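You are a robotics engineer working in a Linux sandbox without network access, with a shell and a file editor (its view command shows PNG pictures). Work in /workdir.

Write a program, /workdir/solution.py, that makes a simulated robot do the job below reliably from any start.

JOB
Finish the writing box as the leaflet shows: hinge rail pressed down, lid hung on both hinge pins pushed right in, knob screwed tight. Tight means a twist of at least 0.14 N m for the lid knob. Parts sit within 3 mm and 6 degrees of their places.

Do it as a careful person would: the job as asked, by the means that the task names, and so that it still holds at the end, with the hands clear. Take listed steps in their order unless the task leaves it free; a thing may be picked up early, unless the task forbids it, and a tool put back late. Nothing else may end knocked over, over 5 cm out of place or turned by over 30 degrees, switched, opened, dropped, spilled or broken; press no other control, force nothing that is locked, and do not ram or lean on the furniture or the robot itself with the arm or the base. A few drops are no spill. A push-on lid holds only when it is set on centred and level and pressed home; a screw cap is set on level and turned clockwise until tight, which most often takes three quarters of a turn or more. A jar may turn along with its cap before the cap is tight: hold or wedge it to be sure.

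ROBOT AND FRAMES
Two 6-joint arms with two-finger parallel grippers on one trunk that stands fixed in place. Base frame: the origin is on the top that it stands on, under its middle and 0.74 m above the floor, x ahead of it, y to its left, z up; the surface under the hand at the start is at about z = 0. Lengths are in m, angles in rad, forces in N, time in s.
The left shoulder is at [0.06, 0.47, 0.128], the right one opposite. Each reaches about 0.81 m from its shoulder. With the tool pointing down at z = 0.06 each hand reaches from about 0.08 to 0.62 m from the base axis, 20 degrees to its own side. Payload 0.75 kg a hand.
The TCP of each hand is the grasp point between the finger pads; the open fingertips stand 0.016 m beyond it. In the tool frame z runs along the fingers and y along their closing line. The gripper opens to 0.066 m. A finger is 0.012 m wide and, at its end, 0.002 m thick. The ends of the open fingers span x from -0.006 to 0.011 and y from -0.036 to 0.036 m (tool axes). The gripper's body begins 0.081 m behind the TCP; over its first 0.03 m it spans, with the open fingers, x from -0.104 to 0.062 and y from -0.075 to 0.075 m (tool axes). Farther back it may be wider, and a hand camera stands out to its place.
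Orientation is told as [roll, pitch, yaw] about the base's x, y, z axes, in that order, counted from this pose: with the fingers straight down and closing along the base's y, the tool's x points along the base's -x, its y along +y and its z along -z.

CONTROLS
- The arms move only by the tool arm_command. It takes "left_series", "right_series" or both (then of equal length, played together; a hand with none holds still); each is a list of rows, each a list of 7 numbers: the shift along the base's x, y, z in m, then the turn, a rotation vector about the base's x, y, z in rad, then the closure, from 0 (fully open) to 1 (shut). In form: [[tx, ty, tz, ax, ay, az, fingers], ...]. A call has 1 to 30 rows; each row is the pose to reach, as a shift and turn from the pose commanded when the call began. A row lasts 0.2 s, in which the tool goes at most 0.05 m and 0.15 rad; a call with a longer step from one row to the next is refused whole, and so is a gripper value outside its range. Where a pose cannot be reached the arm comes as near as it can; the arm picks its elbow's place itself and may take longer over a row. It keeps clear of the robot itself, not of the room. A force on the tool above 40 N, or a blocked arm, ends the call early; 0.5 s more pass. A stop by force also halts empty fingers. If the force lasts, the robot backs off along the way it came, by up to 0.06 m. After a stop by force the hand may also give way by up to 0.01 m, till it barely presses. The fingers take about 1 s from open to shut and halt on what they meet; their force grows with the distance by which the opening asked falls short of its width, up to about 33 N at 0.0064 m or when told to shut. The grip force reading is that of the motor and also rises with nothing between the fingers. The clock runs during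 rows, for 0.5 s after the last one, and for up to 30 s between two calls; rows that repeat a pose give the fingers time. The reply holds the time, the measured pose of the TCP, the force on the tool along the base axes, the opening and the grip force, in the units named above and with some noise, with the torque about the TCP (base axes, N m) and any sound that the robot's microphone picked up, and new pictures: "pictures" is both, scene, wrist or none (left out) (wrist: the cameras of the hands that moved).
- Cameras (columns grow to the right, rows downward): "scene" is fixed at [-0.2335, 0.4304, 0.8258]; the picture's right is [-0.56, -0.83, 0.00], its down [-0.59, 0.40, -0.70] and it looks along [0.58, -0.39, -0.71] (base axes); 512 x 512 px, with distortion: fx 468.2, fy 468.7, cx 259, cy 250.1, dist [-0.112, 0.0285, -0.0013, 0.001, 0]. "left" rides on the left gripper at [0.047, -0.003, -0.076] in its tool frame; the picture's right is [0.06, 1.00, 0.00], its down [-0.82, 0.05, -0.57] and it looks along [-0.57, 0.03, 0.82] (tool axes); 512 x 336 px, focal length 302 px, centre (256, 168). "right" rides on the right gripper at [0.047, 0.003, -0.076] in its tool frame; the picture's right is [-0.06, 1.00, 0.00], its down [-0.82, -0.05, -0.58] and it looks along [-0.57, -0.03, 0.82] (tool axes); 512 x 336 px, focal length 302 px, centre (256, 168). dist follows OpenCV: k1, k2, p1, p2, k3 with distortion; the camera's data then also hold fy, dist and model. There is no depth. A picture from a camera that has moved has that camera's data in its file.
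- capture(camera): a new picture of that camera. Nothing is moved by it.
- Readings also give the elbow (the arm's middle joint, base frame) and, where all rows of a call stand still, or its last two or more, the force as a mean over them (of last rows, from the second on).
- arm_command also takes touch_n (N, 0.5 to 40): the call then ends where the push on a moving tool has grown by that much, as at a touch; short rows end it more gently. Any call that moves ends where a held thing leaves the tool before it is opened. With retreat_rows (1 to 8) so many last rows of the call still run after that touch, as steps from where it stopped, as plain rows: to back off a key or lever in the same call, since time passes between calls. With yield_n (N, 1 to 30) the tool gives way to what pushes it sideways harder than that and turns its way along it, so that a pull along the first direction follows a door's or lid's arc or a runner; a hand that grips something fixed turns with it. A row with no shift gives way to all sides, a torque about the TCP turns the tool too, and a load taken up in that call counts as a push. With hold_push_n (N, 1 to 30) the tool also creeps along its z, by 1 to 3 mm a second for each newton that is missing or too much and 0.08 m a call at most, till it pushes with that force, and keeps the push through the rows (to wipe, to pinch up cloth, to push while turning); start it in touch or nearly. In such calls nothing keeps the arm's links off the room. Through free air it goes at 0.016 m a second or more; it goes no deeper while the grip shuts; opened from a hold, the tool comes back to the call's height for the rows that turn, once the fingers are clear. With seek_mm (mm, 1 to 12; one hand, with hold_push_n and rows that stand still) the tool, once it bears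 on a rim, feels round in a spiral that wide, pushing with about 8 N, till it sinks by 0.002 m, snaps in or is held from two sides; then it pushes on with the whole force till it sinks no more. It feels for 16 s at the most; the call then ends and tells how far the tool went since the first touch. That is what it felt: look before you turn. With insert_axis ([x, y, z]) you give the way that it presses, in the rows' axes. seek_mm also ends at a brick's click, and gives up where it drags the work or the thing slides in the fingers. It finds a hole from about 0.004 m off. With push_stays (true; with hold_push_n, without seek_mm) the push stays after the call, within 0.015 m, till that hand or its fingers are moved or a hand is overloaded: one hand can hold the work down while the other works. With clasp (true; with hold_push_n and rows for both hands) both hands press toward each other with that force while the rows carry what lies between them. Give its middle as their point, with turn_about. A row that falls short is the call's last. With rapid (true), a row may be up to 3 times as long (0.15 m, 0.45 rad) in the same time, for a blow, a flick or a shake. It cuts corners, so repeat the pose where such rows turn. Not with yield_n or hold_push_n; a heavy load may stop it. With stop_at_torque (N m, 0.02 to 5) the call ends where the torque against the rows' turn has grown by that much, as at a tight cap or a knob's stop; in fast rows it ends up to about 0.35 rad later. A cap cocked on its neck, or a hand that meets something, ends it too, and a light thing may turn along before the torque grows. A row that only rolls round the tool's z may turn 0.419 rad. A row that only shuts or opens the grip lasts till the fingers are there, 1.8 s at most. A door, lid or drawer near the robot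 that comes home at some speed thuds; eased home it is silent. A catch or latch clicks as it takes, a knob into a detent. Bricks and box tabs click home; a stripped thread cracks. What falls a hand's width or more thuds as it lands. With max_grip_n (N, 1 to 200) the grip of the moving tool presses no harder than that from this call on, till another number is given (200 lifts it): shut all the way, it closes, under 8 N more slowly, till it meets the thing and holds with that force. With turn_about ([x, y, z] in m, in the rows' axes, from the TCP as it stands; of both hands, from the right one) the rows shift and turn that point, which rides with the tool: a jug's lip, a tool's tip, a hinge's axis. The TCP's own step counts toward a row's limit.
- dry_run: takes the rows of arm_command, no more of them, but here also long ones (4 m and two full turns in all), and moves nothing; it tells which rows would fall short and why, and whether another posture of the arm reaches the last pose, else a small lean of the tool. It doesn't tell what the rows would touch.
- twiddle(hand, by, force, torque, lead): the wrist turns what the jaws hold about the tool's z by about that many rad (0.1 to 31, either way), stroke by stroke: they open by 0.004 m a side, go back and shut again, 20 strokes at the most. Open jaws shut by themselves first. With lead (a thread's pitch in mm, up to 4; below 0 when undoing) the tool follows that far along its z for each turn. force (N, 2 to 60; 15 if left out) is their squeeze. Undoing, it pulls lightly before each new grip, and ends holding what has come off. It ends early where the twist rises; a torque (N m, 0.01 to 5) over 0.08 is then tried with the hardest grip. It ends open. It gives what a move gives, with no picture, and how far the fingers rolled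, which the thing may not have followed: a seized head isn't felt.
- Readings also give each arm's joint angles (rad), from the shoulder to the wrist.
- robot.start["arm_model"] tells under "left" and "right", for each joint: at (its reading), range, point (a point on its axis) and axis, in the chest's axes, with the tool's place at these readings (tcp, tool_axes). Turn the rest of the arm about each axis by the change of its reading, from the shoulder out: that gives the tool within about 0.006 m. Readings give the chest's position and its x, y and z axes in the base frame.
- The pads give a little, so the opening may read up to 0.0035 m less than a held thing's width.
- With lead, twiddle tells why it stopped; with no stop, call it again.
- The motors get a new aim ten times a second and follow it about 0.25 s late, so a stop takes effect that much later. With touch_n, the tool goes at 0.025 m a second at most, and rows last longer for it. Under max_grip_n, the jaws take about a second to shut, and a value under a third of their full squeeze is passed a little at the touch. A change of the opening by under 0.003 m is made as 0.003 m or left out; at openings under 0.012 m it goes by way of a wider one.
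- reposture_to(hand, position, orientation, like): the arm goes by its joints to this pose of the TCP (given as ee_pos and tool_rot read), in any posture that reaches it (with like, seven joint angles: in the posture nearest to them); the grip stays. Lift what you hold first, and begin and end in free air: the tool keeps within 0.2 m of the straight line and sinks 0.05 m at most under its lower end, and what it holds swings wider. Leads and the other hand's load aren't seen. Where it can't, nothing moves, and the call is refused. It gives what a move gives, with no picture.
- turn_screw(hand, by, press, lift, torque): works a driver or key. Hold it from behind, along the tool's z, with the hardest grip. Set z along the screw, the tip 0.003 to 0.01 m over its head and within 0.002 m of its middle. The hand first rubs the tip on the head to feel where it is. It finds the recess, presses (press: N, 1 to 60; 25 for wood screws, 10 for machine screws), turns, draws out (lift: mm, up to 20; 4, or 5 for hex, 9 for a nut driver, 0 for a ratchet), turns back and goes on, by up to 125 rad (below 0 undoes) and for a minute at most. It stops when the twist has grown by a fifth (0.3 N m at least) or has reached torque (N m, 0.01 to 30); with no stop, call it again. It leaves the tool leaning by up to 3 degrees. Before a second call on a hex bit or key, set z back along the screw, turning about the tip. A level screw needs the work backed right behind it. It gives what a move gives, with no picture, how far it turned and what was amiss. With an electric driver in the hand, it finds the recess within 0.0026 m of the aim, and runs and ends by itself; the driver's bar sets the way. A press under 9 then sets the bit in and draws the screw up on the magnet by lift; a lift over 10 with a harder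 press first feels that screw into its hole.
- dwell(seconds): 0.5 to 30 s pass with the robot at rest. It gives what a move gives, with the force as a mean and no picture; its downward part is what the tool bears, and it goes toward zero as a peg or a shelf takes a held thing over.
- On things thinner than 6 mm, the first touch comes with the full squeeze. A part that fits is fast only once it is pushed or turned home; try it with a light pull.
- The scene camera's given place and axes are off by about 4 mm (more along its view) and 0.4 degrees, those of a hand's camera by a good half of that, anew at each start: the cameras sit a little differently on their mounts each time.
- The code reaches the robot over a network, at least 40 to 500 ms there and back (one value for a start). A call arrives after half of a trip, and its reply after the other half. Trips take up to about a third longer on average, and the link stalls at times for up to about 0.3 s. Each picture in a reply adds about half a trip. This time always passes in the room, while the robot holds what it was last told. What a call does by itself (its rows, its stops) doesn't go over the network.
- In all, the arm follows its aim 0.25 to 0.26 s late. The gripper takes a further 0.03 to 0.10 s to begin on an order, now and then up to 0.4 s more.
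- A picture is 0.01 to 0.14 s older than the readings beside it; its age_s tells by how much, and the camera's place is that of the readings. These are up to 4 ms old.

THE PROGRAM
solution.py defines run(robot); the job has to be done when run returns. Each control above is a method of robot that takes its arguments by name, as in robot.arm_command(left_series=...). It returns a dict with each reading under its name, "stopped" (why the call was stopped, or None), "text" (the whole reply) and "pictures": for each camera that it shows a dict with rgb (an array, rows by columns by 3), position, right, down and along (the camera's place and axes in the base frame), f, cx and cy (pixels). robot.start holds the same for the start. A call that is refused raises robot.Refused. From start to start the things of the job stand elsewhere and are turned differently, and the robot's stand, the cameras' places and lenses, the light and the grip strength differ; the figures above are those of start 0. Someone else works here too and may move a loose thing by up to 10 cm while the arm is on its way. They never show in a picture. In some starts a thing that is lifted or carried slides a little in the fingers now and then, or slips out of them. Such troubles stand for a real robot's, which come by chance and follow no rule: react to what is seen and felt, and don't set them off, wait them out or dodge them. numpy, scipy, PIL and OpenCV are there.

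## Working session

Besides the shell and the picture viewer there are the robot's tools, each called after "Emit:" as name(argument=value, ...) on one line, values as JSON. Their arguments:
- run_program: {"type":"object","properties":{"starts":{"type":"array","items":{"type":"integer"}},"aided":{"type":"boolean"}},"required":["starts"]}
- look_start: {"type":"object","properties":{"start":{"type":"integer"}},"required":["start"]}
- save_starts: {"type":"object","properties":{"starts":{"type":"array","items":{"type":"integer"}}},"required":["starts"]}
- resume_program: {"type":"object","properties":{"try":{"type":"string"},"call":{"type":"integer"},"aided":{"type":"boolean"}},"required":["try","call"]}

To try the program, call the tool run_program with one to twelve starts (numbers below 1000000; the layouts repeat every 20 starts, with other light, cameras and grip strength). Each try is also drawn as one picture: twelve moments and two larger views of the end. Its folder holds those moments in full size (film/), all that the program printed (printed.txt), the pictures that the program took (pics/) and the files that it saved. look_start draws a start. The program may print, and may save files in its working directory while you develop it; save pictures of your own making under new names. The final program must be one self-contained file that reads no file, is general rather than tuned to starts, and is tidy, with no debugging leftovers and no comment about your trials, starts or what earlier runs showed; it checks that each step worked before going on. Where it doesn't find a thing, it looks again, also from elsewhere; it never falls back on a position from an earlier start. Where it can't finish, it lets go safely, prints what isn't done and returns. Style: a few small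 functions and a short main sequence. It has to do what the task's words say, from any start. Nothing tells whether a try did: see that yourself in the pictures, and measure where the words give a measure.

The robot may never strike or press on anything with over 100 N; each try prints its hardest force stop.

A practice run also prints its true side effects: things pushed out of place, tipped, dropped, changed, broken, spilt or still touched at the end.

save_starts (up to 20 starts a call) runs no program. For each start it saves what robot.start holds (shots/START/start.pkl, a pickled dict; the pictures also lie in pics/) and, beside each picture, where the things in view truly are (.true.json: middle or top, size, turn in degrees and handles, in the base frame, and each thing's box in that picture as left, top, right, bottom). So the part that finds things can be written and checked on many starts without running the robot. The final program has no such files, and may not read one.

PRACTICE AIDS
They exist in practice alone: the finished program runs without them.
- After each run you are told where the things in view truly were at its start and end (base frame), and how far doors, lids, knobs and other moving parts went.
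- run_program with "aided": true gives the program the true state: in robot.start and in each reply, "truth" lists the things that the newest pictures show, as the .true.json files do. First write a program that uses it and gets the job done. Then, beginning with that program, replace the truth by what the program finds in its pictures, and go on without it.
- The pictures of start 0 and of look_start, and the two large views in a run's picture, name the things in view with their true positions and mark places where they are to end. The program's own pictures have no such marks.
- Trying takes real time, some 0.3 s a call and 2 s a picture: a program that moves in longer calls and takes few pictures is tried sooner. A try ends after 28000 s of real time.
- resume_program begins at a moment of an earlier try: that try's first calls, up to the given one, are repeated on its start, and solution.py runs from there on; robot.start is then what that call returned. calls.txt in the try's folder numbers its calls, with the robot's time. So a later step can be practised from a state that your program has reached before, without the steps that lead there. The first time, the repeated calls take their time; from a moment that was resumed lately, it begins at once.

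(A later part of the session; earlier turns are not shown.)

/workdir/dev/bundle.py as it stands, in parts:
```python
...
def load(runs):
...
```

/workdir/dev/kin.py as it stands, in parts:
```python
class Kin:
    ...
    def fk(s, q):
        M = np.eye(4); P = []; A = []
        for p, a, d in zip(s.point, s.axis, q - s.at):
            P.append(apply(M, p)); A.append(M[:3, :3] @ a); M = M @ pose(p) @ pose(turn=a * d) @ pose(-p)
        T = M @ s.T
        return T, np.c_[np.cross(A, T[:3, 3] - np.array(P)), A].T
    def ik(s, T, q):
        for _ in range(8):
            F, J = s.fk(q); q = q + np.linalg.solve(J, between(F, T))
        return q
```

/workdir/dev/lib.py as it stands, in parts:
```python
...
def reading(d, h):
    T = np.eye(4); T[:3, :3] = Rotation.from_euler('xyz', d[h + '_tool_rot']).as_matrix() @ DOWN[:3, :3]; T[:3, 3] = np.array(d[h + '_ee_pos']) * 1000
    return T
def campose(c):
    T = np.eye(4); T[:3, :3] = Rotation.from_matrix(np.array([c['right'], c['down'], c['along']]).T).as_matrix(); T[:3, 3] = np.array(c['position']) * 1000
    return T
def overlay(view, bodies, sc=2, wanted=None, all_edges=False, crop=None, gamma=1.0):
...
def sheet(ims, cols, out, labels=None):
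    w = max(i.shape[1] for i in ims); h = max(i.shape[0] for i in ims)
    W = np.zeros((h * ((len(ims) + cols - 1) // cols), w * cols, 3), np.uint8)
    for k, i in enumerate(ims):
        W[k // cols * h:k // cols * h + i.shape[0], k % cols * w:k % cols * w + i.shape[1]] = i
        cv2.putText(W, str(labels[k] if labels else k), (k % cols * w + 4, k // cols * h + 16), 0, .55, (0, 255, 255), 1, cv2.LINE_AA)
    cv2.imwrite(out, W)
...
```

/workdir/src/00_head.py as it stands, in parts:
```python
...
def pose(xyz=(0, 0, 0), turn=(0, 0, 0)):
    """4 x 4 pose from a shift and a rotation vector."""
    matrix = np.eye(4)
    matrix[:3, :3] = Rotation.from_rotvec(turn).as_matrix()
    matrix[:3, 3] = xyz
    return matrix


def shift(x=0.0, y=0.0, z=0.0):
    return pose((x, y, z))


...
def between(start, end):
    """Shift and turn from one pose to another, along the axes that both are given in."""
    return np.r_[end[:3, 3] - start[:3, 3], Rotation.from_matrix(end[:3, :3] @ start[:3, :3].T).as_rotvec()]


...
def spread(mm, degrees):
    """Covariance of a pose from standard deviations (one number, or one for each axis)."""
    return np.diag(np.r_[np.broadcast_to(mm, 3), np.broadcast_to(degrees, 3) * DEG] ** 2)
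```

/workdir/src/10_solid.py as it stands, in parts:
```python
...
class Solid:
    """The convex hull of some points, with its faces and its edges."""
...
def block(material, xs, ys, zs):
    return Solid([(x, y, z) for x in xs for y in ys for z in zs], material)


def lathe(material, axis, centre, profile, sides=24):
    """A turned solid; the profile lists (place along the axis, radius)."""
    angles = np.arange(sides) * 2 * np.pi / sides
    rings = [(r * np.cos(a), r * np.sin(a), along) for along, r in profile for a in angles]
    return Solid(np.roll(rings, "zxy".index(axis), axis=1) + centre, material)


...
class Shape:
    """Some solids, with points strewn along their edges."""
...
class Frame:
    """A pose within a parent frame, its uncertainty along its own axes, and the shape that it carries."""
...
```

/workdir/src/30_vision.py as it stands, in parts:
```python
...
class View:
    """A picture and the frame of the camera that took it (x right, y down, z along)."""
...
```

```bash
cd /workdir; cat dev/lib.py dev/pmodel.py dev/P.json dev/kin.py dev/base0.py; cat solution.py
```

```text
import glob, json, pickle, os, sys, time
for f in sorted(glob.glob('/workdir/src/[0-3]*.py')): exec(open(f).read())
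np.set_printoptions(precision=2, suppress=True, linewidth=200)
DOWN = np.diag([-1., 1, -1, 1])
def reading(d, h):
    T = np.eye(4); T[:3, :3] = Rotation.from_euler('xyz', d[h + '_tool_rot']).as_matrix() @ DOWN[:3, :3]; T[:3, 3] = np.array(d[h + '_ee_pos']) * 1000
    return T
def campose(c):
    T = np.eye(4); T[:3, :3] = Rotation.from_matrix(np.array([c['right'], c['down'], c['along']]).T).as_matrix(); T[:3, 3] = np.array(c['position']) * 1000
    return T
def overlay(view, bodies, sc=2, wanted=None, all_edges=False, crop=None, gamma=1.0):
    im = cv2.resize((255 * (np.clip(view.rgb[..., ::-1], 0, 255) / 255) ** gamma).astype(np.uint8), None, fx=sc, fy=sc, interpolation=cv2.INTER_CUBIC)
    e = Edges(view, bodies, wanted or bodies, gap=2.0 if sc > 2 else 3.0)
    if len(e.pixels):
        e.measure(3)
        ok = np.minimum(2 * match(e.place, e.strength, np.zeros(len(e.place)), 1.0).max(1), 1) > 0.5
        for p, g in zip(e.pixels, ok):
            cv2.circle(im, tuple(int(v) for v in np.round(((p + .5) * sc - .5) * 16)), 12, (0, 255, 0) if g else (255, 0, 255), -1, cv2.LINE_AA, 4)
    if crop: im = im[int(crop[1] * sc):int(crop[3] * sc), int(crop[0] * sc):int(crop[2] * sc)]
    return im
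def sheet(ims, cols, out, labels=None):
    w = max(i.shape[1] for i in ims); h = max(i.shape[0] for i in ims)
    W = np.zeros((h * ((len(ims) + cols - 1) // cols), w * cols, 3), np.uint8)
    for k, i in enumerate(ims):
        W[k // cols * h:k // cols * h + i.shape[0], k % cols * w:k % cols * w + i.shape[1]] = i
        cv2.putText(W, str(labels[k] if labels else k), (k % cols * w + 4, k // cols * h + 16), 0, .55, (0, 255, 255), 1, cv2.LINE_AA)
    cv2.imwrite(out, W)
def ortho(v, z, xr, yr, sc=4, gamma=0.8, step=10, placed=np.eye(4), axes='xyz'):
    """picture: right = first range's... rows = x, columns = y"""
    xs = np.arange(xr[0], xr[1], 1 / sc); ys = np.arange(yr[0], yr[1], 1 / sc)
    X, Y = np.meshgrid(xs, ys, indexing='ij'); P = np.zeros(X.shape + (3,))
    for a, val in zip(axes, (X, Y, z)): P[..., 'xyz'.index(a)] = val
    px = v.pixels(P, placed); im = v.sample(px) * v.inside(px, 0)[..., None]
    im = np.ascontiguousarray((255 * (np.clip(im[..., ::-1], 0, 255) / 255) ** gamma).astype(np.uint8))
    for x in range(int(np.ceil(xr[0] / step)) * step, xr[1], step):
        for y in range(int(np.ceil(yr[0] / step)) * step, yr[1], step):
            cv2.circle(im, (int((y - yr[0]) * sc), int((x - xr[0]) * sc)), 1, (0, 255, 0), -1)
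        cv2.putText(im, str(x), (0, int((x - xr[0]) * sc) + 4), 0, .38, (255, 255, 0))
    for y in range(int(np.ceil(yr[0] / step)) * step, yr[1], step):
        cv2.putText(im, str(y), (int((y - yr[0]) * sc) - 10, im.shape[0] - 4), 0, .38, (255, 255, 0))
    return im
SIDES = (-1, 1)
P0 = dict(boardx=160, boardy=360, boxw=12, floor=23, slot_y=30, slot_w=3.25, slot_d=4, dow_x=-1, dow_y=89, dow_r=2.5, dow_r2=2, dow_z=71.5,
  stop_z=25, stop_d=10, stop_in=.3, stop_y0=52, stop_y1=82, stop_x0=-60, stop_x1=-30,
  ph_x0=21, ph_x1=39, ph_y0=3.3, ph_y1=16, ph_z=31, ph_cx=-65, ph_cy=290,
  cr_y0=173, cr_y1=215, cr_w=9, cr_g=3, cr_z=35, cr_zb=31, cr_xa=30, cr_xb=90,
  rb_x0=70, rb_x1=110, rb_y0=17.5, rb_y1=27.5, rb_z=23, rb_cy=302,
  ab_x0=56, ab_x1=108, ab_y0=42, ab_y1=54, ab_z=27, lb_x0=-70, lb_x1=-20, lb_y0=50, lb_y1=62, lb_z=35,
  p_l=51.5, p_t=3, r_x0=.3, r_x1=36, r_t=9, k_z=14.5, k_r=4.5, k_a=45, k_b=61, k_c=79, k_d=95, k_e=62, k_f=78, bore=2.3, leaf0=5, leaf1=16, leaf_t=1, leaf_y0=45,
  hole_x=19.3, hole_r=2.6, rd_x=23, rd_y=26, rd_r=2.2, rd_r2=1.8, rd_z=16,
  l_x1=-.5, l_t=9, ap_xo=-92.5, ap_xi=-85.5, ap_zb=-17, ap_xob=-96, ap_xib=-88.5, st_x=-51, st_r=2, st_z=20,
  pin_tip=-51, pin_cone=-45, pin_rt=.7, pin_r=2, pin_h=11, pin_R=5, pin_e=13, pin_re=2.5,
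  kn_r0=8, kn_z0=3, kn_rn=5.5, kn_z1=11, kn_r1=9, kn_z2=14, kn_R=13, kn_z3=19, kn_r4=11.5, kn_z4=22, kn_r5=7,
  re_w=10, re_l=40, re_wi=5, re_zi=10,
  f_xa=8.3, f_xb=-1.7, f_z=13.5, f_t=1.3, f_y=0, f_xc=24, f_xd=-27, f_yi=7.7, f_yo=31)
def build(P):
    globals().update({k + '_': v for k, v in P.items()})
    S = {}
    s = [block("table", (-600, 600), (-900, 900), (-20, 0)), block("board", (-boardx_, boardx_), (-boardy_, boardy_), (0, 15))]
    s[0].edges = []
    s += [block("wood", (-105, 15), (-95, 95), (15, floor_))]
    for k in SIDES:
        s += [block("wood", (-105, 15), ((95 - boxw_) * k, 95 * k), (15, 65)),
              block("wood", (-45 + k * (60 - boxw_ + slot_d_), -45 + 60 * k), (-95, 95), (15, 65))]
        s += [block("wood", (-45 + k * (60 - boxw_), -45 + 60 * k), ys, (15, 65)) for ys in ((-95, slot_y_ - slot_w_), (slot_y_ + slot_w_, 95))]
        s += [block("hole", (-45 + k * (60 - boxw_ + .3), -45 + k * (60 - boxw_ + slot_d_)), (slot_y_ - slot_w_, slot_y_ + slot_w_), (24, 64.7))]
        s += [lathe("wood", "z", (dow_x_, dow_y_ * k, 0), [(65, dow_r_), (dow_z_, dow_r_), (73, dow_r2_)])]
        s += [block("grey", (stop_x0_, stop_x1_), (k * (95 + stop_in_), k * (95 + stop_d_)), (15, stop_z_))]
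        for j in SIDES:
            s += [block("grey", (-45 + j * (60 + stop_in_), -45 + j * (60 + stop_d_)), (k * stop_y0_, k * stop_y1_), (15, stop_z_))]
            s += [block("grey", (ph_cx_ + j * ph_x0_, ph_cx_ + j * ph_x1_), (ph_cy_ + k * ph_y0_, ph_cy_ + k * ph_y1_), (15, ph_z_))]
        for x in (cr_xa_, cr_xb_):
            s += [block("grey", (x + k * cr_g_, x + k * cr_w_), (cr_y0_, cr_y1_), (15, cr_z_))]
        s += [block("grey", (rb_x0_, rb_x1_), (rb_cy_ + k * rb_y0_, rb_cy_ + k * rb_y1_), (15, rb_z_))]
        s += [block("grey", (ab_x0_, ab_x1_), (-250 + k * ab_y0_, -250 + k * ab_y1_), (15, ab_z_))]
        s += [block("grey", (lb_x0_, lb_x1_), (-250 + k * lb_y0_, -250 + k * lb_y1_), (15, lb_z_))]
    s += [block("grey", (x - cr_w_, x + cr_w_), (cr_y0_, cr_y1_), (15, cr_zb_)) for x in (cr_xa_, cr_xb_)]
    S['bench'] = s
    S['partition'] = [block("wood", (-p_l_, p_l_), (-p_t_, p_t_), (0, 42))]
    def knuckle(a, b, k): return [rod("steel", "y", (0, 0, k_z_), (a * k, b * k), k_r_), rod("hole", "y", (0, 0, k_z_), ((a - .05) * k, (b + .05) * k), bore_)]
    s = [block("pine", (r_x0_, r_x1_), (-95, 95), (0, r_t_))]
    for k in SIDES:
        s += knuckle(k_a_, k_b_, k) + knuckle(k_c_, k_d_, k)
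        s += [block("steel", (leaf0_, leaf1_), (leaf_y0_ * k, 95 * k), (r_t_, r_t_ + leaf_t_)), rod("hole", "z", (hole_x_, dow_y_ * k, 0), (1, r_t_ + .05), hole_r_),
              lathe("wood", "z", (rd_x_, rd_y_ * k, 0), [(r_t_, rd_r_), (rd_z_ - 1, rd_r_), (rd_z_, rd_r2_)])]
    S['rail'] = s
    s = [block("pine", (ap_xi_, l_x1_), (-95, 95), (0, l_t_)), Solid([(x, y, z) for y in (-95, 95) for x, z in ((ap_xo_, l_t_), (ap_xi_, l_t_), (ap_xi_, 0), (ap_xob_, ap_zb_), (ap_xib_, ap_zb_))], "pine"),
         rod("steel", "z", (st_x_, 0, 0), (l_t_, st_z_), st_r_)]
    for k in SIDES:
        s += knuckle(k_e_, k_f_, k) + [block("steel", (-leaf0_, -leaf1_), (leaf_y0_ * k, 95 * k), (l_t_, l_t_ + leaf_t_))]
    S['lid'] = s
    S['pin'] = [lathe("brass", "y", (0, 0, 0), [(pin_tip_, pin_rt_), (pin_cone_, pin_r_), (0, pin_r_)]), lathe("brass", "y", (0, 0, 0), [(0, pin_R_), (pin_h_, pin_R_), (pin_e_, pin_re_)])]
    S['knob'] = [lathe("yellow", "z", (0, 0, 0), [(0, kn_r0_), (kn_z0_, kn_r0_), (kn_z0_ + 2, kn_rn_)]), rod("yellow", "z", (0, 0, 0), (kn_z0_, kn_z1_ + 1), kn_rn_),
                 lathe("yellow", "z", (0, 0, 0), [(kn_z1_, kn_r1_), (kn_z2_, kn_R_), (kn_z3_, kn_R_), (kn_z4_, kn_r4_), (24, kn_r5_)])]
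    S['rest'] = [block("red", (-re_w_, re_w_), (-re_l_, re_l_), (0, re_zi_))] + [block("red", (re_wi_ * k, re_w_ * k), (-re_l_, re_l_), (0, 15)) for k in SIDES]
    for side in SIDES:
        def hull(m, pts): return Solid(np.array(pts) * (1, side, 1), m)
        S['f', side] = [hull("finger", [(f_xa_, f_y_, f_z_), (f_xb_, f_y_, f_z_), (f_xa_, f_t_, f_z_), (f_xb_, f_t_, f_z_), (f_xc_, f_yi_, -62), (f_xd_, f_yi_, -62), (f_xc_, f_yo_, -62), (f_xd_, f_yo_, -62)]),
           hull("unknown", [(x, y, z) for x, z in ((19, -41), (27, -46), (31, -55), (31, -80), (0, -80), (0, -41)) for y in (6, 36)])]
    return S
{"boardx": 159.62865103741282, "boardy": 359.8953793474418, "boxw": 11.985540822818127, "floor": 18.778852785296955, "slot_y": 30.022258661589838, "slot_w": 3.316746984678601, "slot_d": 3.9273427273053767, "dow_x": -2.165253270042476, "dow_y": 88.97060489289848, "dow_r": 2.281172459450691, "dow_r2": 1.8040235109327285, "dow_z": 72.11721064037506, "stop_z": 20.632708665420434, "stop_d": 12.882607623225033, "stop_in": 0.642729735160626, "stop_y0": 51.965412067605136, "stop_y1": 81.76696810699842, "stop_x0": -62.81590788832219, "stop_x1": -26.77445562091102, "ph_x0": 21.079590760341823, "ph_x1": 39.024320745878526, "ph_y0": 3.6359280098442386, "ph_y1": 15.988755400491597, "ph_z": 32.67540995793491, "ph_cx": -64.97460324623752, "ph_cy": 290.2890246957687, "cr_y0": 173.11175549729327, "cr_y1": 214.98078084851124, "cr_w": 8.993658523061045, "cr_g": 3.080096137079637, "cr_z": 34.7553155770015, "cr_zb": 34.772307044930336, "cr_xa": 30.208560245332848, "cr_xb": 90.26508962185594, "rb_x0": 70.3974478823835, "rb_x1": 110.18943432051549, "rb_y0": 17.6136569732349, "rb_y1": 27.474782094336756, "rb_z": 22.6495799204197, "rb_cy": 302.7347616461417, "ab_x0": 58.26299679799044, "ab_x1":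 105.95258885875954, "ab_y0": 39.115159129495105, "ab_y1": 50.90188096944463, "ab_z": 26.92504344203092, "lb_x0": -74.83008622636568, "lb_x1": -14.941194682302529, "lb_y0": 39.28047510842839, "lb_y1": 51.08145276941691, "lb_z": 34.96467627866379, "p_l": 51.49460061796834, "p_t": 2.9887905864607576, "r_x0": 0.6693969445233658, "r_x1": 36.535484968798734, "r_t": 8.87107159882735, "k_z": 14.514756121353349, "k_r": 4.445483424358108, "k_a": 45.32787402191471, "k_b": 60.8360012741147, "k_c": 79.29438645920465, "k_d": 94.673589469843, "k_e": 61.99604811183996, "k_f": 78.08154858309857, "bore": 2.560077210934666, "leaf0": 5.521833644542412, "leaf1": 15.953846776293345, "leaf_t": 1.206154129270197, "leaf_y0": 45.23499223566913, "hole_x": 19.58787449525067, "hole_r": 2.611346518406854, "rd_x": 23.376839295724487, "rd_y": 26.08583709046935, "rd_r": 2.287224380569572, "rd_r2": -0.9448527972584343, "rd_z": 13.379065408447202, "l_x1": -0.661728962666202, "l_t": 8.70545627095187, "ap_xo": -90.95479537872208, "ap_xi": -83.93926702794622, "ap_zb": -17.26182148857218, "ap_xob": -94.90156229568518, "ap_xib": -87.34330786226059, "st_x": -49.36766019789002, "st_r": 1.9279505874219476, "st_z": 19.245053944301333, "pin_tip": -50.321839164848, "pin_cone": -43.75219909257775, "pin_rt": 0.7588852347500685, "pin_r": 3.2389331419389853, "pin_h": 10.34100273989429, "pin_R": 4.942073826597681, "pin_e": 13.530119697678355, "pin_re": 2.1101516560670315, "kn_r0": 8.334141875382542, "kn_z0": 2.882111122240964, "kn_rn": 7.337325774441093, "kn_z1": 11.29831088321299, "kn_r1": 8.911049132091463, "kn_z2": 13.577307396228793, "kn_R": 12.97592225288178, "kn_z3": 20.827801833295645, "kn_r4": 10.655414373967496, "kn_z4": 24.287882160695375, "kn_r5": 7.185971710919172, "re_w": 9.81607608755324, "re_l": 39.691157510293834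, "re_wi": 4.8883052805810685, "re_zi": 9.840852016403295, "f_xa": 8.147072303013452, "f_xb": -1.8774733870722946, "f_z": 15.312217673666954, "f_t": 1.485180073985475, "f_y": 0.0174364232775156, "f_xc": 23.719989346354343, "f_xd": -29.588925009029737, "f_yi": 7.667249033127582, "f_yo": 35.3645033771275}class Kin:
    def __init__(s, start, h):
        m = start['arm_model'][h]; keep = [0, 1, 3, 4, 5, 6]; s.keep = keep
        s.at = np.array(m['at'])[keep]; s.point = (np.array(m['point'])[keep] + start['chest position']) * 1000; s.axis = unit(np.array(m['axis'])[keep])
        s.T = np.eye(4); s.T[:3, :3] = Rotation.from_matrix(np.array(m['tool_axes']).T).as_matrix(); s.T[:3, 3] = (np.array(m['tcp']) + start['chest position']) * 1000
    def fk(s, q):
        M = np.eye(4); P = []; A = []
        for p, a, d in zip(s.point, s.axis, q - s.at):
            P.append(apply(M, p)); A.append(M[:3, :3] @ a); M = M @ pose(p) @ pose(turn=a * d) @ pose(-p)
        T = M @ s.T
        return T, np.c_[np.cross(A, T[:3, 3] - np.array(P)), A].T
    def ik(s, T, q):
        for _ in range(8):
            F, J = s.fk(q); q = q + np.linalg.solve(J, between(F, T))
        return q
import numpy as np, pickle, os, sys, time
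from scipy.spatial.transform import Rotation as Rot
R0 = np.diag([-1., 1., -1.])
def rpy(r, p, y): return Rot.from_euler('xyz', [r, p, y]).as_matrix() @ R0
class Bot:
    def __init__(s, robot):
        s.r = robot; s.last = robot.start; s.grip = {'left': 0., 'right': 0.}; s.log = []
    def pose(s, h):
        return np.array(s.last[h + '_ee_pos']), rpy(*s.last[h + '_tool_rot'])
    def go(s, h, p, R, pictures=None, step=0.04, hold=2, **kw):
        p0, Rm = s.pose(h)
        d = np.array(p) - p0; w = Rot.from_matrix(R @ Rm.T).as_rotvec()
        n = int(max(1, np.ceil(np.linalg.norm(d) / step), np.ceil(np.linalg.norm(w) / 0.14)))
        rows = [list(d * k / n) + list(w * k / n) + [s.grip[h]] for k in range(1, n + 1)]
        rows += [rows[-1]] * hold
        if pictures: kw['pictures'] = pictures
        s.last = s.r.arm_command(**{h + '_series': rows[:30]}, **kw)
        s.log.append(s.last)
        p1, R1 = s.pose(h)
        print(h, 'go', np.round(p, 3), 'err', np.round((p1 - p) * 1000, 1), np.round(np.degrees(Rot.from_matrix(R1 @ R.T).as_rotvec()), 1), s.last['stopped'], s.last[h + '_ft_force'], s.last['clock'])
        return s.last
    def look(s, h, target, dist, az, el):
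        """camera looks at target from azimuth az (direction of view), el below horizontal"""
        R = Rot.from_euler('z', az).as_matrix() @ Rot.from_euler('y', el - np.radians(55)).as_matrix() @ R0
        along = R @ np.array([-0.57, 0, 0.82])
        cam = np.array(target) - dist * along
        p = cam - R @ np.array([0.047, 0, -0.076])
        return s.go(h, p, R, pictures='wrist')
import numpy as np, pickle, os, sys, time
from scipy.spatial.transform import Rotation as Rot
R0 = np.diag([-1., 1., -1.])
def rpy(r, p, y): return Rot.from_euler('xyz', [r, p, y]).as_matrix() @ R0
class Bot:
    def __init__(s, robot):
        s.r = robot; s.last = robot.start; s.grip = {'left': 0., 'right': 0.}; s.log = []
    def pose(s, h):
        return np.array(s.last[h + '_ee_pos']), rpy(*s.last[h + '_tool_rot'])
    def go(s, h, p, R, pictures=None, step=0.04, hold=2, **kw):
        p0, Rm = s.pose(h)
        d = np.array(p) - p0; w = Rot.from_matrix(R @ Rm.T).as_rotvec()
        n = int(max(1, np.ceil(np.linalg.norm(d) / step), np.ceil(np.linalg.norm(w) / 0.14)))
        rows = [list(d * k / n) + list(w * k / n) + [s.grip[h]] for k in range(1, n + 1)]
        rows += [rows[-1]] * hold
        if pictures: kw['pictures'] = pictures
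        s.last = s.r.arm_command(**{h + '_series': rows[:30]}, **kw)
        s.log.append(s.last)
        p1, R1 = s.pose(h)
        print(h, 'go', np.round(p, 3), 'err', np.round((p1 - p) * 1000, 1), np.round(np.degrees(Rot.from_matrix(R1 @ R.T).as_rotvec()), 1), s.last['stopped'], s.last[h + '_ft_force'], s.last['clock'])
        return s.last
    def look(s, h, target, dist, az, el):
        """camera looks at target from azimuth az (direction of view), el below horizontal"""
        R = Rot.from_euler('z', az).as_matrix() @ Rot.from_euler('y', el - np.radians(55)).as_matrix() @ R0
        along = R @ np.array([-0.57, 0, 0.82])
        cam = np.array(target) - dist * along
        p = cam - R @ np.array([0.047, 0, -0.076])
        return s.go(h, p, R, pictures='wrist')
def run(robot):
    b = Bot(robot); d = np.radians
    T = {t['name']: np.array(t['centre']) for t in robot.start['truth']}
    o = T['box partition'] - [-0.065, 0.29, 0.039]
    b.go('left', [0.3, 0.3, 0.25], rpy(0,0,0)); b.go('right', [0.3, -0.35, 0.25], rpy(0,0,0))
    b.go('left', o + [-0.06, 0.09, 0.13], rpy(0,0.25,0)); b.go('right', o + [-0.06, -0.12, 0.13], rpy(0,0.25,0))
    log = []; c = np.zeros(6)
    def step(rows, pic=False, tag=''):
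        nonlocal c
        rows = [list(r) + [0] for r in rows]
        r = robot.arm_command(left_series=rows, right_series=rows, **({'pictures': 'wrist'} if pic else {}))
        c = c + rows[-1][:6]; r['cmd'] = c; r['tag'] = tag; r['rows'] = rows; log.append(r)
    step([np.zeros(6)] * 3, True)
    for ax in range(6):
        e = np.eye(6)[ax] * (0.002 if ax < 3 else 0.008)
        for k, s in enumerate([1] * 6 + [-1] * 12 + [1] * 6):
            step([e * s] * 3, k % 6 == 5, f'ax{ax}')
    for t in (3, 10):
        r = robot.dwell(seconds=t); r['cmd'] = c; r['tag'] = 'dwell'; log.append(r)
    rng = np.random.default_rng(0)
    for k in range(24):
        e = np.r_[rng.normal(size=3) * 0.004, rng.normal(size=3) * 0.02]
        step([e] * 3, k % 3 == 2, 'rand')
    pickle.dump((robot.start, log), open('log.pkl', 'wb'))
```

View /workdir/start0/pics/000_scene.png

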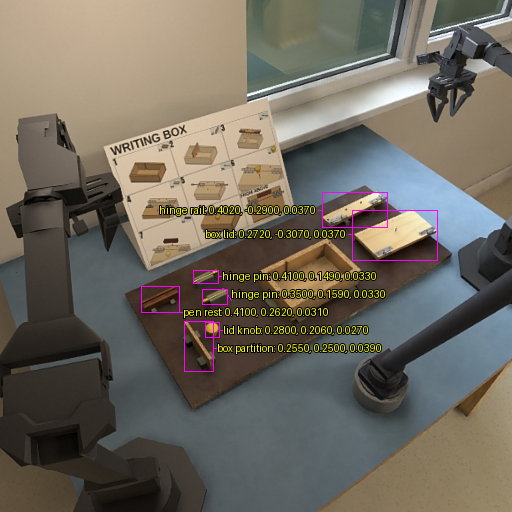

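```bash
cd /workdir; ls runs/006_start1 runs/006_start1/pics | head -60; ls pics; python3 -c "
import pickle
s=pickle.load(open('shots/0/start.pkl','rb'))
print(s.keys())
print(s['arm_model']['left'])
print(s['text'])
"; cat shots/0/pics/*scene.true.json | head -c 3000
```

```text
runs/006_start1:
calls.txt
film
film.png
log.pkl
pics
printed.txt
solution.py

runs/006_start1/pics:
000_left.json
000_left.png
000_right.json
000_right.png
000_scene.json
000_scene.png
006_left.json
006_left.png
006_right.json
006_right.png
014_left.json
014_left.png
014_right.json
014_right.png
021_left.json
021_left.png
021_right.json
021_right.png
029_left.json
029_left.png
029_right.json
029_right.png
036_left.json
036_left.png
036_right.json
036_right.png
044_left.json
044_left.png
044_right.json
044_right.png
051_left.json
051_left.png
051_right.json
051_right.png
059_left.json
059_left.png
059_right.json
059_right.png
066_left.json
066_left.png
066_right.json
066_right.png
074_left.json
074_left.png
074_right.json
074_right.png
081_left.json
081_left.png
081_right.json
081_right.png
dict_keys(['stopped', 'text', 'clock', 'left_ee_pos', 'left_tool_rot', 'left_ft_force', 'left_wrist_torque', 'left_opening', 'left_grasp_force', 'left_joint angles', 'left_elbow', 'right_ee_pos', 'right_tool_rot', 'right_ft_force', 'right_wrist_torque', 'right_opening', 'right_grasp_force', 'right_joint angles', 'right_elbow', 'chest position', 'chest axes', 'pictures', 'arm_model'])
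{'at': [0.31817, -0.23544, 0.0, 1.45944, 0.0007, 1.92946, 0.31852], 'range': [[-3.05433, 3.05433], [-1.81514, 1.22173], [0.0, 0.0], [0.03491, 3.10669], [-3.05433, 3.05433], [-1.8326, 2.19911], [-3.05433, 3.05433]], 'point': [[0.06, 0.47, -0.048], [0.06, 0.47, 0.0], [0.06, 0.47, 0.0], [0.0485, 0.4738, 0.3057], [0.2272, 0.4149, 0.3736], [0.3165, 0.3855, 0.4076], [0.3153, 0.3858, 0.3029]], 'axis': [[0.0, 0.0, -1.0], [0.3128, 0.9498, 0.0], [0.0, 0.0, 0.0], [0.3128, 0.9498, 0.0], [-0.8933, 0.2942, -0.3398], [0.313, 0.9497, -0.0006], [0.0115, -0.0031, 0.9999]], 'slides': [False, False, False, False, False, False, False], 'tcp': [0.3143, 0.3861, 0.2079], 'tool_axes': [[-0.9999, -0.0009, 0.0107], [-0.0009, 1.0, 0.0032], [-0.0107, 0.0031, -0.9999]]}
clock: 0.0
left_ee_pos: [0.3142, 0.3863, 0.3359]
left_tool_rot: [0.003, 0.011, 0.002]
left_ft_force: [-0.3, 0.7, -0.4]
left_wrist_torque: [-0.02, 0.03, 0.02]
left_opening: 0.0659
left_grasp_force: 0.0
left_joint angles: [0.318, -0.236, 0.0, 1.459, 0.0, 1.93, 0.318]
left_elbow: [0.0479, 0.474, 0.4341]
right_ee_pos: [0.4082, -0.5732, 0.228]
right_tool_rot: [0.007, 0.03, -0.005]
right_ft_force: [-0.8, 0.0, -0.1]
right_wrist_torque: [0.04, -0.01, 0.01]
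right_opening: 0.0659
right_grasp_force: 0.0
right_joint angles: [-0.288, 0.033, 0.0, 1.532, -0.002, 1.607, -0.283]
right_elbow: [0.127, -0.4902, 0.4261]
chest position: [0.0, 0.0002, 0.1281]
chest axes: [[1.0, 0.0004, 0.0], [-0.0004, 1.0, 0.0], [0.0, 0.0, 1.0]]
{"time_s": 0.0, "things": [{"name": "box partition", "centre": [0.255, 0.25, 0.039], "size": [0.006, 0.103, 0.042], "yaw": -90.0, "tilt": 0, "foot_top_z": [0.018, 0.06], "box": [184, 321, 213, 371]}, {"name": "box lid", "centre": [0.272, -0.307, 0.037], "size": [0.19, 0.099, 0.037], "yaw": 86.0, "tilt": 0, "foot_top_z": [0.018, 0.055], "box": [352, 210, 437, 260]}, {"name": "pen rest", "centre": [0.41, 0.262, 0.031], "size": [0.08, 0.02, 0.015], "yaw": -90.0, "tilt": 0, "foot_top_z": [0.023, 0.038], "box": [141, 286, 179, 312]}, {"name": "hinge pin", "centre": [0.35, 0.159, 0.033], "size": [0.01, 0.01, 0.064], "yaw": 0.0, "tilt": 90, "foot_top_z": [0.028, 0.039], "box": [202, 289, 227, 304]}, {"name": "hinge pin", "centre": [0.41, 0.149, 0.033], "size": [0.01, 0.01, 0.064], "yaw": 180.0, "tilt": 90, "foot_top_z": [0.028, 0.039], "box": [193, 270, 218, 283]}, {"name": "hinge rail", "centre": [0.402, -0.29, 0.037], "size": [0.19, 0.041, 0.019], "yaw": -90.0, "tilt": 0, "foot_top_z": [0.027, 0.046], "box": [322, 192, 387, 227]}, {"name": "lid knob", "centre": [0.28, 0.206, 0.027], "size": [0.026, 0.026, 0.024], "yaw": -20.0, "tilt": 0, "foot_top_z": [0.015, 0.039], "box": [205, 322, 219, 337]}]}
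```

```bash
cd /workdir; cat > src/20_model.py <<'EOF'


# ---------------------------------------------------------------- the things, each in its own frame

SIDES = (-1, 1)
BOARD_TOP, BOX_TOP, PLATE, HINGE_HEIGHT = 15.0, 65.0, 9.0, 14.5


def bench_shape():
    """Table, board, the box's stops and the holders of the loose parts."""
    table = block("table", (-600, 600), (-900, 900), (-20, 0))
    table.edges = []
    holders = [((x - 9, x + 9), (173, 215), 31) for x in (30.2, 90.2)]
    for k in SIDES:
        holders += [((-63, -27), (95.5 * k, 107.8 * k), 20.8), ((70.3, 110.2), (302.6 + 17.6 * k, 302.6 + 27.5 * k), 22.8),
                    ((58.2, 106), (39 * k - 250, 51 * k - 250), 27), ((-75, -15), (39 * k - 250, 51 * k - 250), 35)]
        holders += [((x + 3 * k, x + 9 * k), (173, 215), 34.8) for x in (30.2, 90.2)]
        for j in SIDES:
            holders += [((60.5 * j - 45, 72.8 * j - 45), (52 * k, 82 * k), 20.8),
                        ((21 * j - 65, 39 * j - 65), (290.2 + 3.6 * k, 290.2 + 16 * k), 32.8)]
    return Shape([table, block("board", (-160, 160), (-360, 360), (0, BOARD_TOP))]
                 + [block("grey", xs, ys, (BOARD_TOP, top)) for xs, ys, top in holders], 1.5)


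def box_shape():
    """The box, in the board's frame."""
    walls = (BOARD_TOP, BOX_TOP)
    solids = [block("wood", (-105, 15), (-95, 95), (BOARD_TOP, 22))]
    for k in SIDES:
        solids += [block("wood", (-105, 15), (83 * k, 95 * k), walls), block("wood", (52 * k - 45, 60 * k - 45), (-95, 95), walls),
                   block("wood", (48 * k - 45, 60 * k - 45), (-95, 26.7), walls),
                   block("wood", (48 * k - 45, 60 * k - 45), (33.3, 95), walls),
                   block("hole", (48.3 * k - 45, 52 * k - 45), (26.7, 33.3), (24, 64.7)),
                   lathe("wood", "z", (-2.2, 89 * k, 0), [(BOX_TOP, 2.3), (72, 2.3), (73, 1.8)])]
    return Shape(solids, 1.5)


def hinge_solids(side, spans):
    """Knuckles on both halves of the hinge line, with their leaves on the given side of it."""
    axis, solids = (0, 0, HINGE_HEIGHT), []
    for k in SIDES:
        solids.append(block("steel", (5.5 * side, 16 * side), (45.2 * k, 95 * k), (PLATE, PLATE + 1.1)))
        for a, b in spans:
            solids += [rod("steel", "y", axis, (a * k, b * k), 4.5), rod("hole", "y", axis, ((a - 0.05) * k, (b + 0.05) * k), 2.5)]
    return solids


def rail_shape():
    solids = [block("pine", (0.6, 36.5), (-95, 95), (0, PLATE))] + hinge_solids(1, [(45.3, 60.8), (79.3, 94.7)])
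    for k in SIDES:
        solids += [rod("hole", "z", (19.6, 89 * k, 0), (1, PLATE + 0.05), 2.6),
                   lathe("wood", "z", (23.4, 26 * k, 0), [(PLATE, 2.3), (15, 2.3), (16, 1.8)])]
    return Shape(solids)


def lid_shape():
    apron = [(-91, PLATE), (-84, PLATE), (-84, 0), (-94.9, -17.3), (-87.3, -17.3)]
    return Shape([block("pine", (-84, -0.6), (-95, 95), (0, PLATE)), Solid([(x, 95 * k, z) for x, z in apron for k in SIDES], "pine"),
                  rod("steel", "z", (-49.4, 0, 0), (PLATE, 19.5), 2)] + hinge_solids(-1, [(62, 78)]))


def partition_shape():
    return Shape([block("wood", (-51.5, 51.5), (-3, 3), (0, 42))])


def pin_shape():
    return Shape([lathe("brass", "y", (0, 0, 0), [(-50.4, 0.75), (-44, 2), (0, 2)]),
                  lathe("brass", "y", (0, 0, 0), [(0, 5), (10.3, 5), (13.5, 2.1)])])


def knob_shape():
    return Shape([lathe("yellow", "z", (0, 0, 0), profile) for profile in (
        [(0, 8.3), (2.9, 8.3), (4.9, 6)], [(2.9, 6), (12.3, 6)], [(11.3, 8.9), (13.6, 13), (20.8, 13), (23, 11), (24, 7.2)])])


def rest_shape():
    return Shape([block("red", (-10, 10), (-40, 40), (0, 10))] + [block("red", (5 * k, 10 * k), (-40, 40), (0, 15)) for k in SIDES])


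def finger_shape(side):
    """One finger of a shut gripper, and the room that its slide takes."""
    finger = [(x, y, 15.3) for x in (8.15, -1.9) for y in (0, 1.5)] + [(x, y, -62) for x in (23.7, -29.6) for y in (7.7, 35.4)]
    slide = [(x, y, z) for x, z in ((19, -41), (27, -46), (31, -55), (31, -80), (0, -80), (0, -41)) for y in (6, 36)]
    return Shape([Solid(np.array(finger) * (1, side, 1), "finger"), Solid(np.array(slide) * (1, side, 1), "unknown")])
EOF
cat > dev/t_backlash.py <<'EOF'
exec(open('/workdir/dev/lib.py').read()); exec(open('/workdir/dev/kin.py').read())
start, log = pickle.load(open('/workdir/runs/006_start1/log.pkl','rb'))
T = {t['name']: np.array(t['centre'])*1000 for t in start['truth']}
o = T['box partition'] - [-65, 290, 39]
board = Frame('board', None, pose(o), bench_shape()); box = Frame('box', board, np.eye(4), box_shape())
part = Frame('part', board, shift(-65,290,18), partition_shape())
for h in ('left','right'):
    K = Kin(start, h); E = np.eye(4); first = True
    fs = {k: finger_shape(k) for k in SIDES}
    for r in log:
        if not r.get('pictures') or h not in r['pictures']: continue
        R = reading(r, h)
        hand = Frame('hand', None, R @ E, None, spread(6,3) if first else spread(1.5,.5))
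        cam = Frame('cam', hand, inv(R) @ campose(r['pictures'][h]))
        fing = [Frame('f', hand, shift(y=k*r[h+'_opening']*500), fs[k]) for k in SIDES]
        v = View(cam, r['pictures'][h])
        t = fit([v], [board, box, part]+fing, [hand], [board, box], rounds=4)
        E = inv(R) @ hand.pose; first = False
        q = np.array(r[h+'_joint angles'])[K.keep]
        F, J = K.fk(q); dq = K.ik(F @ E, q) - q
        e = between(R, hand.pose); e[3:] /= DEG
        print(h, r['tag'], e, 'dq', dq*1000, [tuple(np.round(x).astype(int).tolist()) for x in t.values()])
EOF
python3 dev/t_backlash.py
```

```text
left  [-0.88 -3.33 -2.25 -1.2  -0.06  0.98] dq [  0.06  -4.46  14.38  13.79 -30.21   8.12] [(160, 208), (395, 520)]
left ax0 [-0.75 -3.26 -2.14 -1.3  -0.08  0.95] dq [ -0.58  -5.64  15.85  14.6  -31.62   6.53] [(138, 181), (300, 393)]
left ax0 [-0.85 -3.37 -2.29 -1.26 -0.12  1.01] dq [  0.03  -5.25  15.51  13.87 -32.     8.02] [(161, 205), (358, 451)]
left ax0 [-0.57 -3.54 -1.95 -1.1   0.11  1.01] dq [ -1.06  -1.33   8.89  15.16 -24.79   7.81] [(186, 223), (404, 523)]
left ax0 [-0.55 -3.59 -1.91 -1.17  0.02  0.97] dq [ -0.61  -2.59  10.54  14.47 -27.     7.49] [(173, 216), (420, 555)]
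left ax1 [-0.62 -3.47 -2.05 -1.07  0.06  1.01] dq [ -0.71  -1.58   9.51  14.82 -24.97   8.05] [(198, 243), (338, 464)]
left ax1 [-0.84 -3.4  -2.24 -1.22 -0.01  0.97] dq [ -0.28  -4.03  13.83  14.61 -29.72   7.43] [(171, 208), (365, 467)]
left ax1 [-0.87 -3.64 -1.99 -1.22  0.04  0.96] dq [ -0.21  -3.5   12.37  14.96 -28.58   7.65] [(111, 149), (437, 554)]
left ax1 [-0.94 -3.27 -2.21 -1.21  0.01  1.  ] dq [ -0.56  -4.34  14.19  15.18 -29.51   7.25] [(141, 186), (399, 508)]
left ax2 [-0.79 -3.43 -2.12 -1.15  0.04  0.97] dq [ -0.52  -3.04  11.85  14.68 -27.28   7.62] [(176, 217), (410, 537)]
left ax2 [-0.48 -3.46 -2.26 -1.21 -0.04  0.98] dq [ -0.75  -3.21  12.56  14.18 -29.31   7.15] [(156, 199), (406, 508)]
left ax2 [-0.81 -3.63 -1.96 -1.24 -0.05  1.02] dq [  0.01  -3.94  12.79  14.74 -29.72   8.13] [(125, 174), (379, 482)]
left ax2 [-0.6  -3.36 -2.3  -1.19 -0.    1.  ] dq [ -0.84  -3.26  12.85  14.62 -28.99   7.17] [(157, 205), (397, 521)]
left ax3 [-1.   -3.45 -2.28 -1.14 -0.01  0.98] dq [  0.12  -3.5   12.59  13.93 -28.09   9.3 ] [(183, 237), (373, 482)]
left ax3 [-0.79 -3.41 -2.08 -1.23  0.    0.96] dq [ -0.63  -3.95  13.1   15.05 -29.06   6.75] [(143, 187), (395, 503)]
left ax3 [-0.71 -3.47 -1.94 -1.15 -0.03  1.04] dq [  0.02  -3.41  12.24  14.1  -28.39   8.33] [(110, 154), (388, 503)]
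left ax3 [-0.92 -3.52 -2.09 -1.26 -0.07  1.  ] dq [  0.16  -4.8   14.37  14.4  -30.86   8.03] [(166, 212), (368, 471)]
left ax4 [-0.92 -3.46 -2.   -1.14  0.05  0.98] dq [ -0.34  -3.39  12.31  15.28 -27.3    6.94] [(158, 200), (433, 575)]
left ax4 [-0.8  -3.36 -2.01 -1.18  0.03  0.99] dq [ -0.59  -3.58  12.45  14.92 -27.83   7.6 ] [(160, 205), (380, 473)]
left ax4 [-0.52 -3.47 -2.26 -1.27 -0.11  1.  ] dq [ -0.33  -4.04  13.59  13.43 -31.18   8.47] [(157, 199), (347, 428)]
left ax4 [-0.69 -3.48 -1.98 -1.15  0.05  0.99] dq [ -0.6   -2.67  11.    14.76 -26.7    7.83] [(174, 220), (393, 518)]
left ax5 [-0.66 -3.47 -1.94 -1.19  0.02  1.01] dq [ -0.67  -3.4   12.07  14.96 -28.05   7.61] [(192, 235), (390, 487)]
left ax5 [-0.84 -3.34 -2.16 -1.22 -0.06  0.99] dq [ -0.15  -4.65  14.43  14.2  -30.35   7.77] [(175, 217), (365, 485)]
left ax5 [-0.76 -3.35 -2.2  -1.24 -0.03  0.96] dq [ -0.53  -4.42  14.12  14.54 -30.11   7.01] [(139, 181), (417, 585)]
left ax5 [-0.63 -3.25 -2.01 -1.19  0.    0.99] dq [ -0.87  -3.92  12.95  14.51 -28.4    7.25] [(154, 202), (368, 478)]
left rand [-0.76 -3.54 -2.08 -1.26 -0.1   1.03] dq [  0.28  -4.11  13.6   14.11 -31.01   8.2 ] [(138, 178), (370, 474)]
left rand [-0.76 -3.74 -2.06 -1.26 -0.09  1.06] dq [  0.45  -3.28  12.16  14.13 -30.28   9.63] [(175, 216), (276, 357)]
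left rand [-0.62 -3.38 -2.12 -1.24 -0.06  1.06] dq [ -0.46  -3.81  13.3   14.83 -29.95   8.45] [(250, 295), (173, 224)]
left rand [-0.68 -3.32 -1.87 -1.29 -0.07  1.04] dq [ -0.32  -4.8   14.28  14.89 -30.64   8.07] [(303, 341), (200, 231)]
left rand [-0.72 -3.17 -1.27 -1.35 -0.04  1.02] dq [ -0.54  -5.96  14.06  15.17 -29.63   8.44] [(342, 406), (307, 357)]
left rand [-0.43 -2.83 -1.23 -1.32 -0.01  1.02] dq [ -1.22  -5.59  14.35  15.84 -29.32   6.03] [(339, 400), (273, 313)]
left rand [-0.21 -3.   -1.25 -1.32 -0.02  1.04] dq [ -1.3   -4.96  13.72  15.84 -29.6    5.74] [(346, 399), (277, 326)]
left rand [-0.66 -3.21 -1.39 -1.24 -0.05  1.08] dq [  0.66  -4.71  13.47  14.53 -29.62   8.62] [(365, 417), (314, 352)]
right  [-4.72 -3.05  3.95  0.72  1.97 -5.54] dq [-16.98 -26.05  30.85  46.51 -10.06  68.23] [(98, 229), (306, 404)]
right ax0 [-2.94 -2.57  3.48  0.4   2.56 -5.38] dq [-21.88 -13.47  16.23  50.51   4.6   63.1 ] [(101, 254), (273, 342)]
right ax0 [-5.05 -3.29  5.02  0.89  1.94 -5.42] dq [-17.28 -29.86  33.45  48.12 -11.    64.89] [(95, 221), (338, 437)]
right ax0 [-4.26 -2.83  3.72  0.46  2.01 -5.48] dq [-16.96 -22.05  26.16  45.55  -5.84  67.53] [(117, 225), (335, 472)]
right ax0 [-4.71 -3.02  3.91  0.7   2.04 -5.48] dq [-17.16 -25.5   30.56  47.24  -9.64  66.9 ] [(103, 215), (314, 418)]
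right ax1 [-4.68 -3.37  4.23  0.92  1.96 -5.35] dq [-17.41 -29.16  35.39  47.63 -14.26  63.92] [(93, 191), (411, 534)]
right ax1 [-4.41 -3.17  4.39  0.7   2.1  -5.38] dq [-18.6  -25.1   29.19  48.6   -7.12  63.41] [(91, 204), (361, 465)]
right ax1 [-4.69 -2.76  4.16  0.48  2.08 -5.54] dq [-17.25 -22.45  25.29  46.83  -3.41  68.3 ] [(92, 236), (345, 430)]
right ax1 [-4.92 -3.3   4.24  0.83  2.07 -5.42] dq [-17.85 -27.54  32.51  48.52 -10.27  64.75] [(99, 225), (349, 449)]
right ax2 [-3.47 -3.    5.17  0.54  2.67 -5.2 ] dq [-22.83 -17.54  16.63  53.2    7.13  59.95] [(98, 262), (351, 457)]
right ax2 [-3.43 -3.37  5.21  0.6   2.77 -5.23] dq [-23.84 -18.44  18.    54.36   7.2   58.01] [(87, 227), (355, 445)]
right ax2 [-3.95 -3.19  4.96  0.53  2.5  -5.43] dq [-20.78 -20.45  21.04  50.93   3.3   62.98] [(87, 209), (365, 444)]
right ax2 [-4.18 -3.17  4.64  0.61  2.36 -5.41] dq [-20.32 -22.14  24.4   50.75  -0.96  63.1 ] [(98, 220), (356, 456)]
right ax3 [-3.59 -2.91  4.84  0.53  2.62 -5.38] dq [-21.31 -18.86  19.72  51.46   3.77  61.54] [(82, 188), (379, 476)]
right ax3 [-4.38 -3.05  4.53  0.72  2.29 -5.36] dq [-19.34 -23.62  26.43  49.91  -4.05  63.19] [(97, 225), (356, 454)]
right ax3 [-4.5  -3.33  4.06  0.8   1.94 -5.38] dq [-18.71 -26.32  31.1   48.36  -9.69  63.94] [(91, 272), (325, 434)]
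right ax3 [-4.27 -2.63  2.26  0.77  1.58 -5.64] dq [-15.61 -25.91  35.94  43.51 -20.27  69.7 ] [(99, 210), (346, 457)]
right ax4 [-2.35 -2.26  4.54  0.18  2.73 -5.34] dq [-23.53 -11.32  11.31  52.16  10.13  61.92] [(107, 214), (361, 482)]
right ax4 [-2.95 -2.75  3.34  0.56  2.22 -5.5 ] dq [-21.13 -18.6   23.52  48.77  -4.64  63.28] [(89, 209), (345, 449)]
right ax4 [-4.38 -3.01  3.79  0.68  2.21 -5.5 ] dq [-18.46 -21.71  25.09  48.7   -3.7   65.93] [(89, 230), (290, 370)]
right ax4 [-4.46 -3.18  3.85  0.7   2.1  -5.45] dq [-18.35 -24.4   29.29  48.05  -7.81  65.23] [(95, 225), (310, 408)]
right ax5 [-4.47 -2.99  3.85  0.58  2.01 -5.5 ] dq [-17.12 -23.62  27.96  46.1   -7.01  68.2 ] [(94, 217), (327, 446)]
right ax5 [-4.7  -3.39  4.    0.97  1.99 -5.5 ] dq [-18.55 -29.21  35.68  49.13 -14.72  64.37] [(103, 221), (306, 416)]
right ax5 [-4.87 -3.25  3.98  0.98  1.89 -5.53] dq [-17.16 -29.88  36.47  47.58 -16.22  65.83] [(100, 208), (298, 390)]
right ax5 [-4.67 -3.27  4.13  0.76  2.11 -5.46] dq [-18.34 -26.19  31.15  48.63  -9.07  65.04] [(96, 222), (351, 452)]
right rand [-5.15 -3.41  2.99  1.07  1.64 -5.67] dq [-15.9  -31.15  40.44  46.28 -21.77  69.38] [(97, 225), (294, 410)]
right rand [-4.16 -3.13  3.92  0.62  2.37 -5.48] dq [-19.56 -19.48  21.58  50.52   0.83  63.9 ] [(81, 201), (304, 402)]
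right rand [-4.27 -3.62  4.1   0.81  2.18 -5.37] dq [-19.18 -24.22  28.22  49.56  -5.56  63.8 ] [(75, 177), (412, 528)]
right rand [-4.33 -3.94  4.37  0.7   2.43 -5.14] dq [-21.05 -21.08  22.6   52.82   2.73  60.68] [(180, 322), (270, 343)]
right rand [-3.55 -3.91  3.99  0.66  2.4  -5.06] dq [-21.57 -17.73  18.29  52.44   5.36  60.88] [(162, 325), (239, 279)]
right rand [-3.8  -4.18  3.44  0.56  2.13 -5.03] dq [-20.62 -18.04  19.9   51.01   4.37  62.42] [(163, 366), (178, 244)]
right rand [-3.19 -3.82  2.53  0.34  1.96 -5.07] dq [-19.99 -14.67  18.08  48.29   4.02  65.19] [(154, 369), (249, 371)]
right rand [-3.29 -4.51  2.71  0.36  1.99 -4.98] dq [-20.23 -18.66  24.22  48.8    0.22  63.36] [(143, 313), (278, 328)]
```

```bash
cd /workdir; cat > dev/t2.py <<'EOF'
exec(open('/workdir/dev/lib.py').read()); exec(open('/workdir/dev/kin.py').read())
start, log = pickle.load(open('/workdir/runs/006_start1/log.pkl','rb'))
T = {t['name']: np.array(t['centre'])*1000 for t in start['truth']}
o = T['box partition'] - [-65, 290, 39]
board = Frame('board', None, pose(o), bench_shape()); box = Frame('box', board, np.eye(4), box_shape())
part = Frame('part', board, shift(-65,290,18), partition_shape())
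ims=[]
for h in ('left','right'):
    E = np.eye(4); first = True
    fs = {k: finger_shape(k) for k in SIDES}
    r = log[0]
    R = reading(r, h)
    hand = Frame('hand', None, R @ E, None, spread(6,3) if first else spread(1.5,.5))
    cam = Frame('cam', hand, inv(R) @ campose(r['pictures'][h]))
    fing = [Frame('f', hand, shift(y=k*r[h+'_opening']*500), fs[k]) for k in SIDES]
    v = View(cam, r['pictures'][h])
    t = fit([v], [board, box, part]+fing, [hand], [board, box], rounds=4)
    ims.append(overlay(v, [board, box, part]+fing, sc=2))
sheet(ims, 1, 'pics/o.png')
EOF
python3 dev/t2.py
```

```text
(no output)
```

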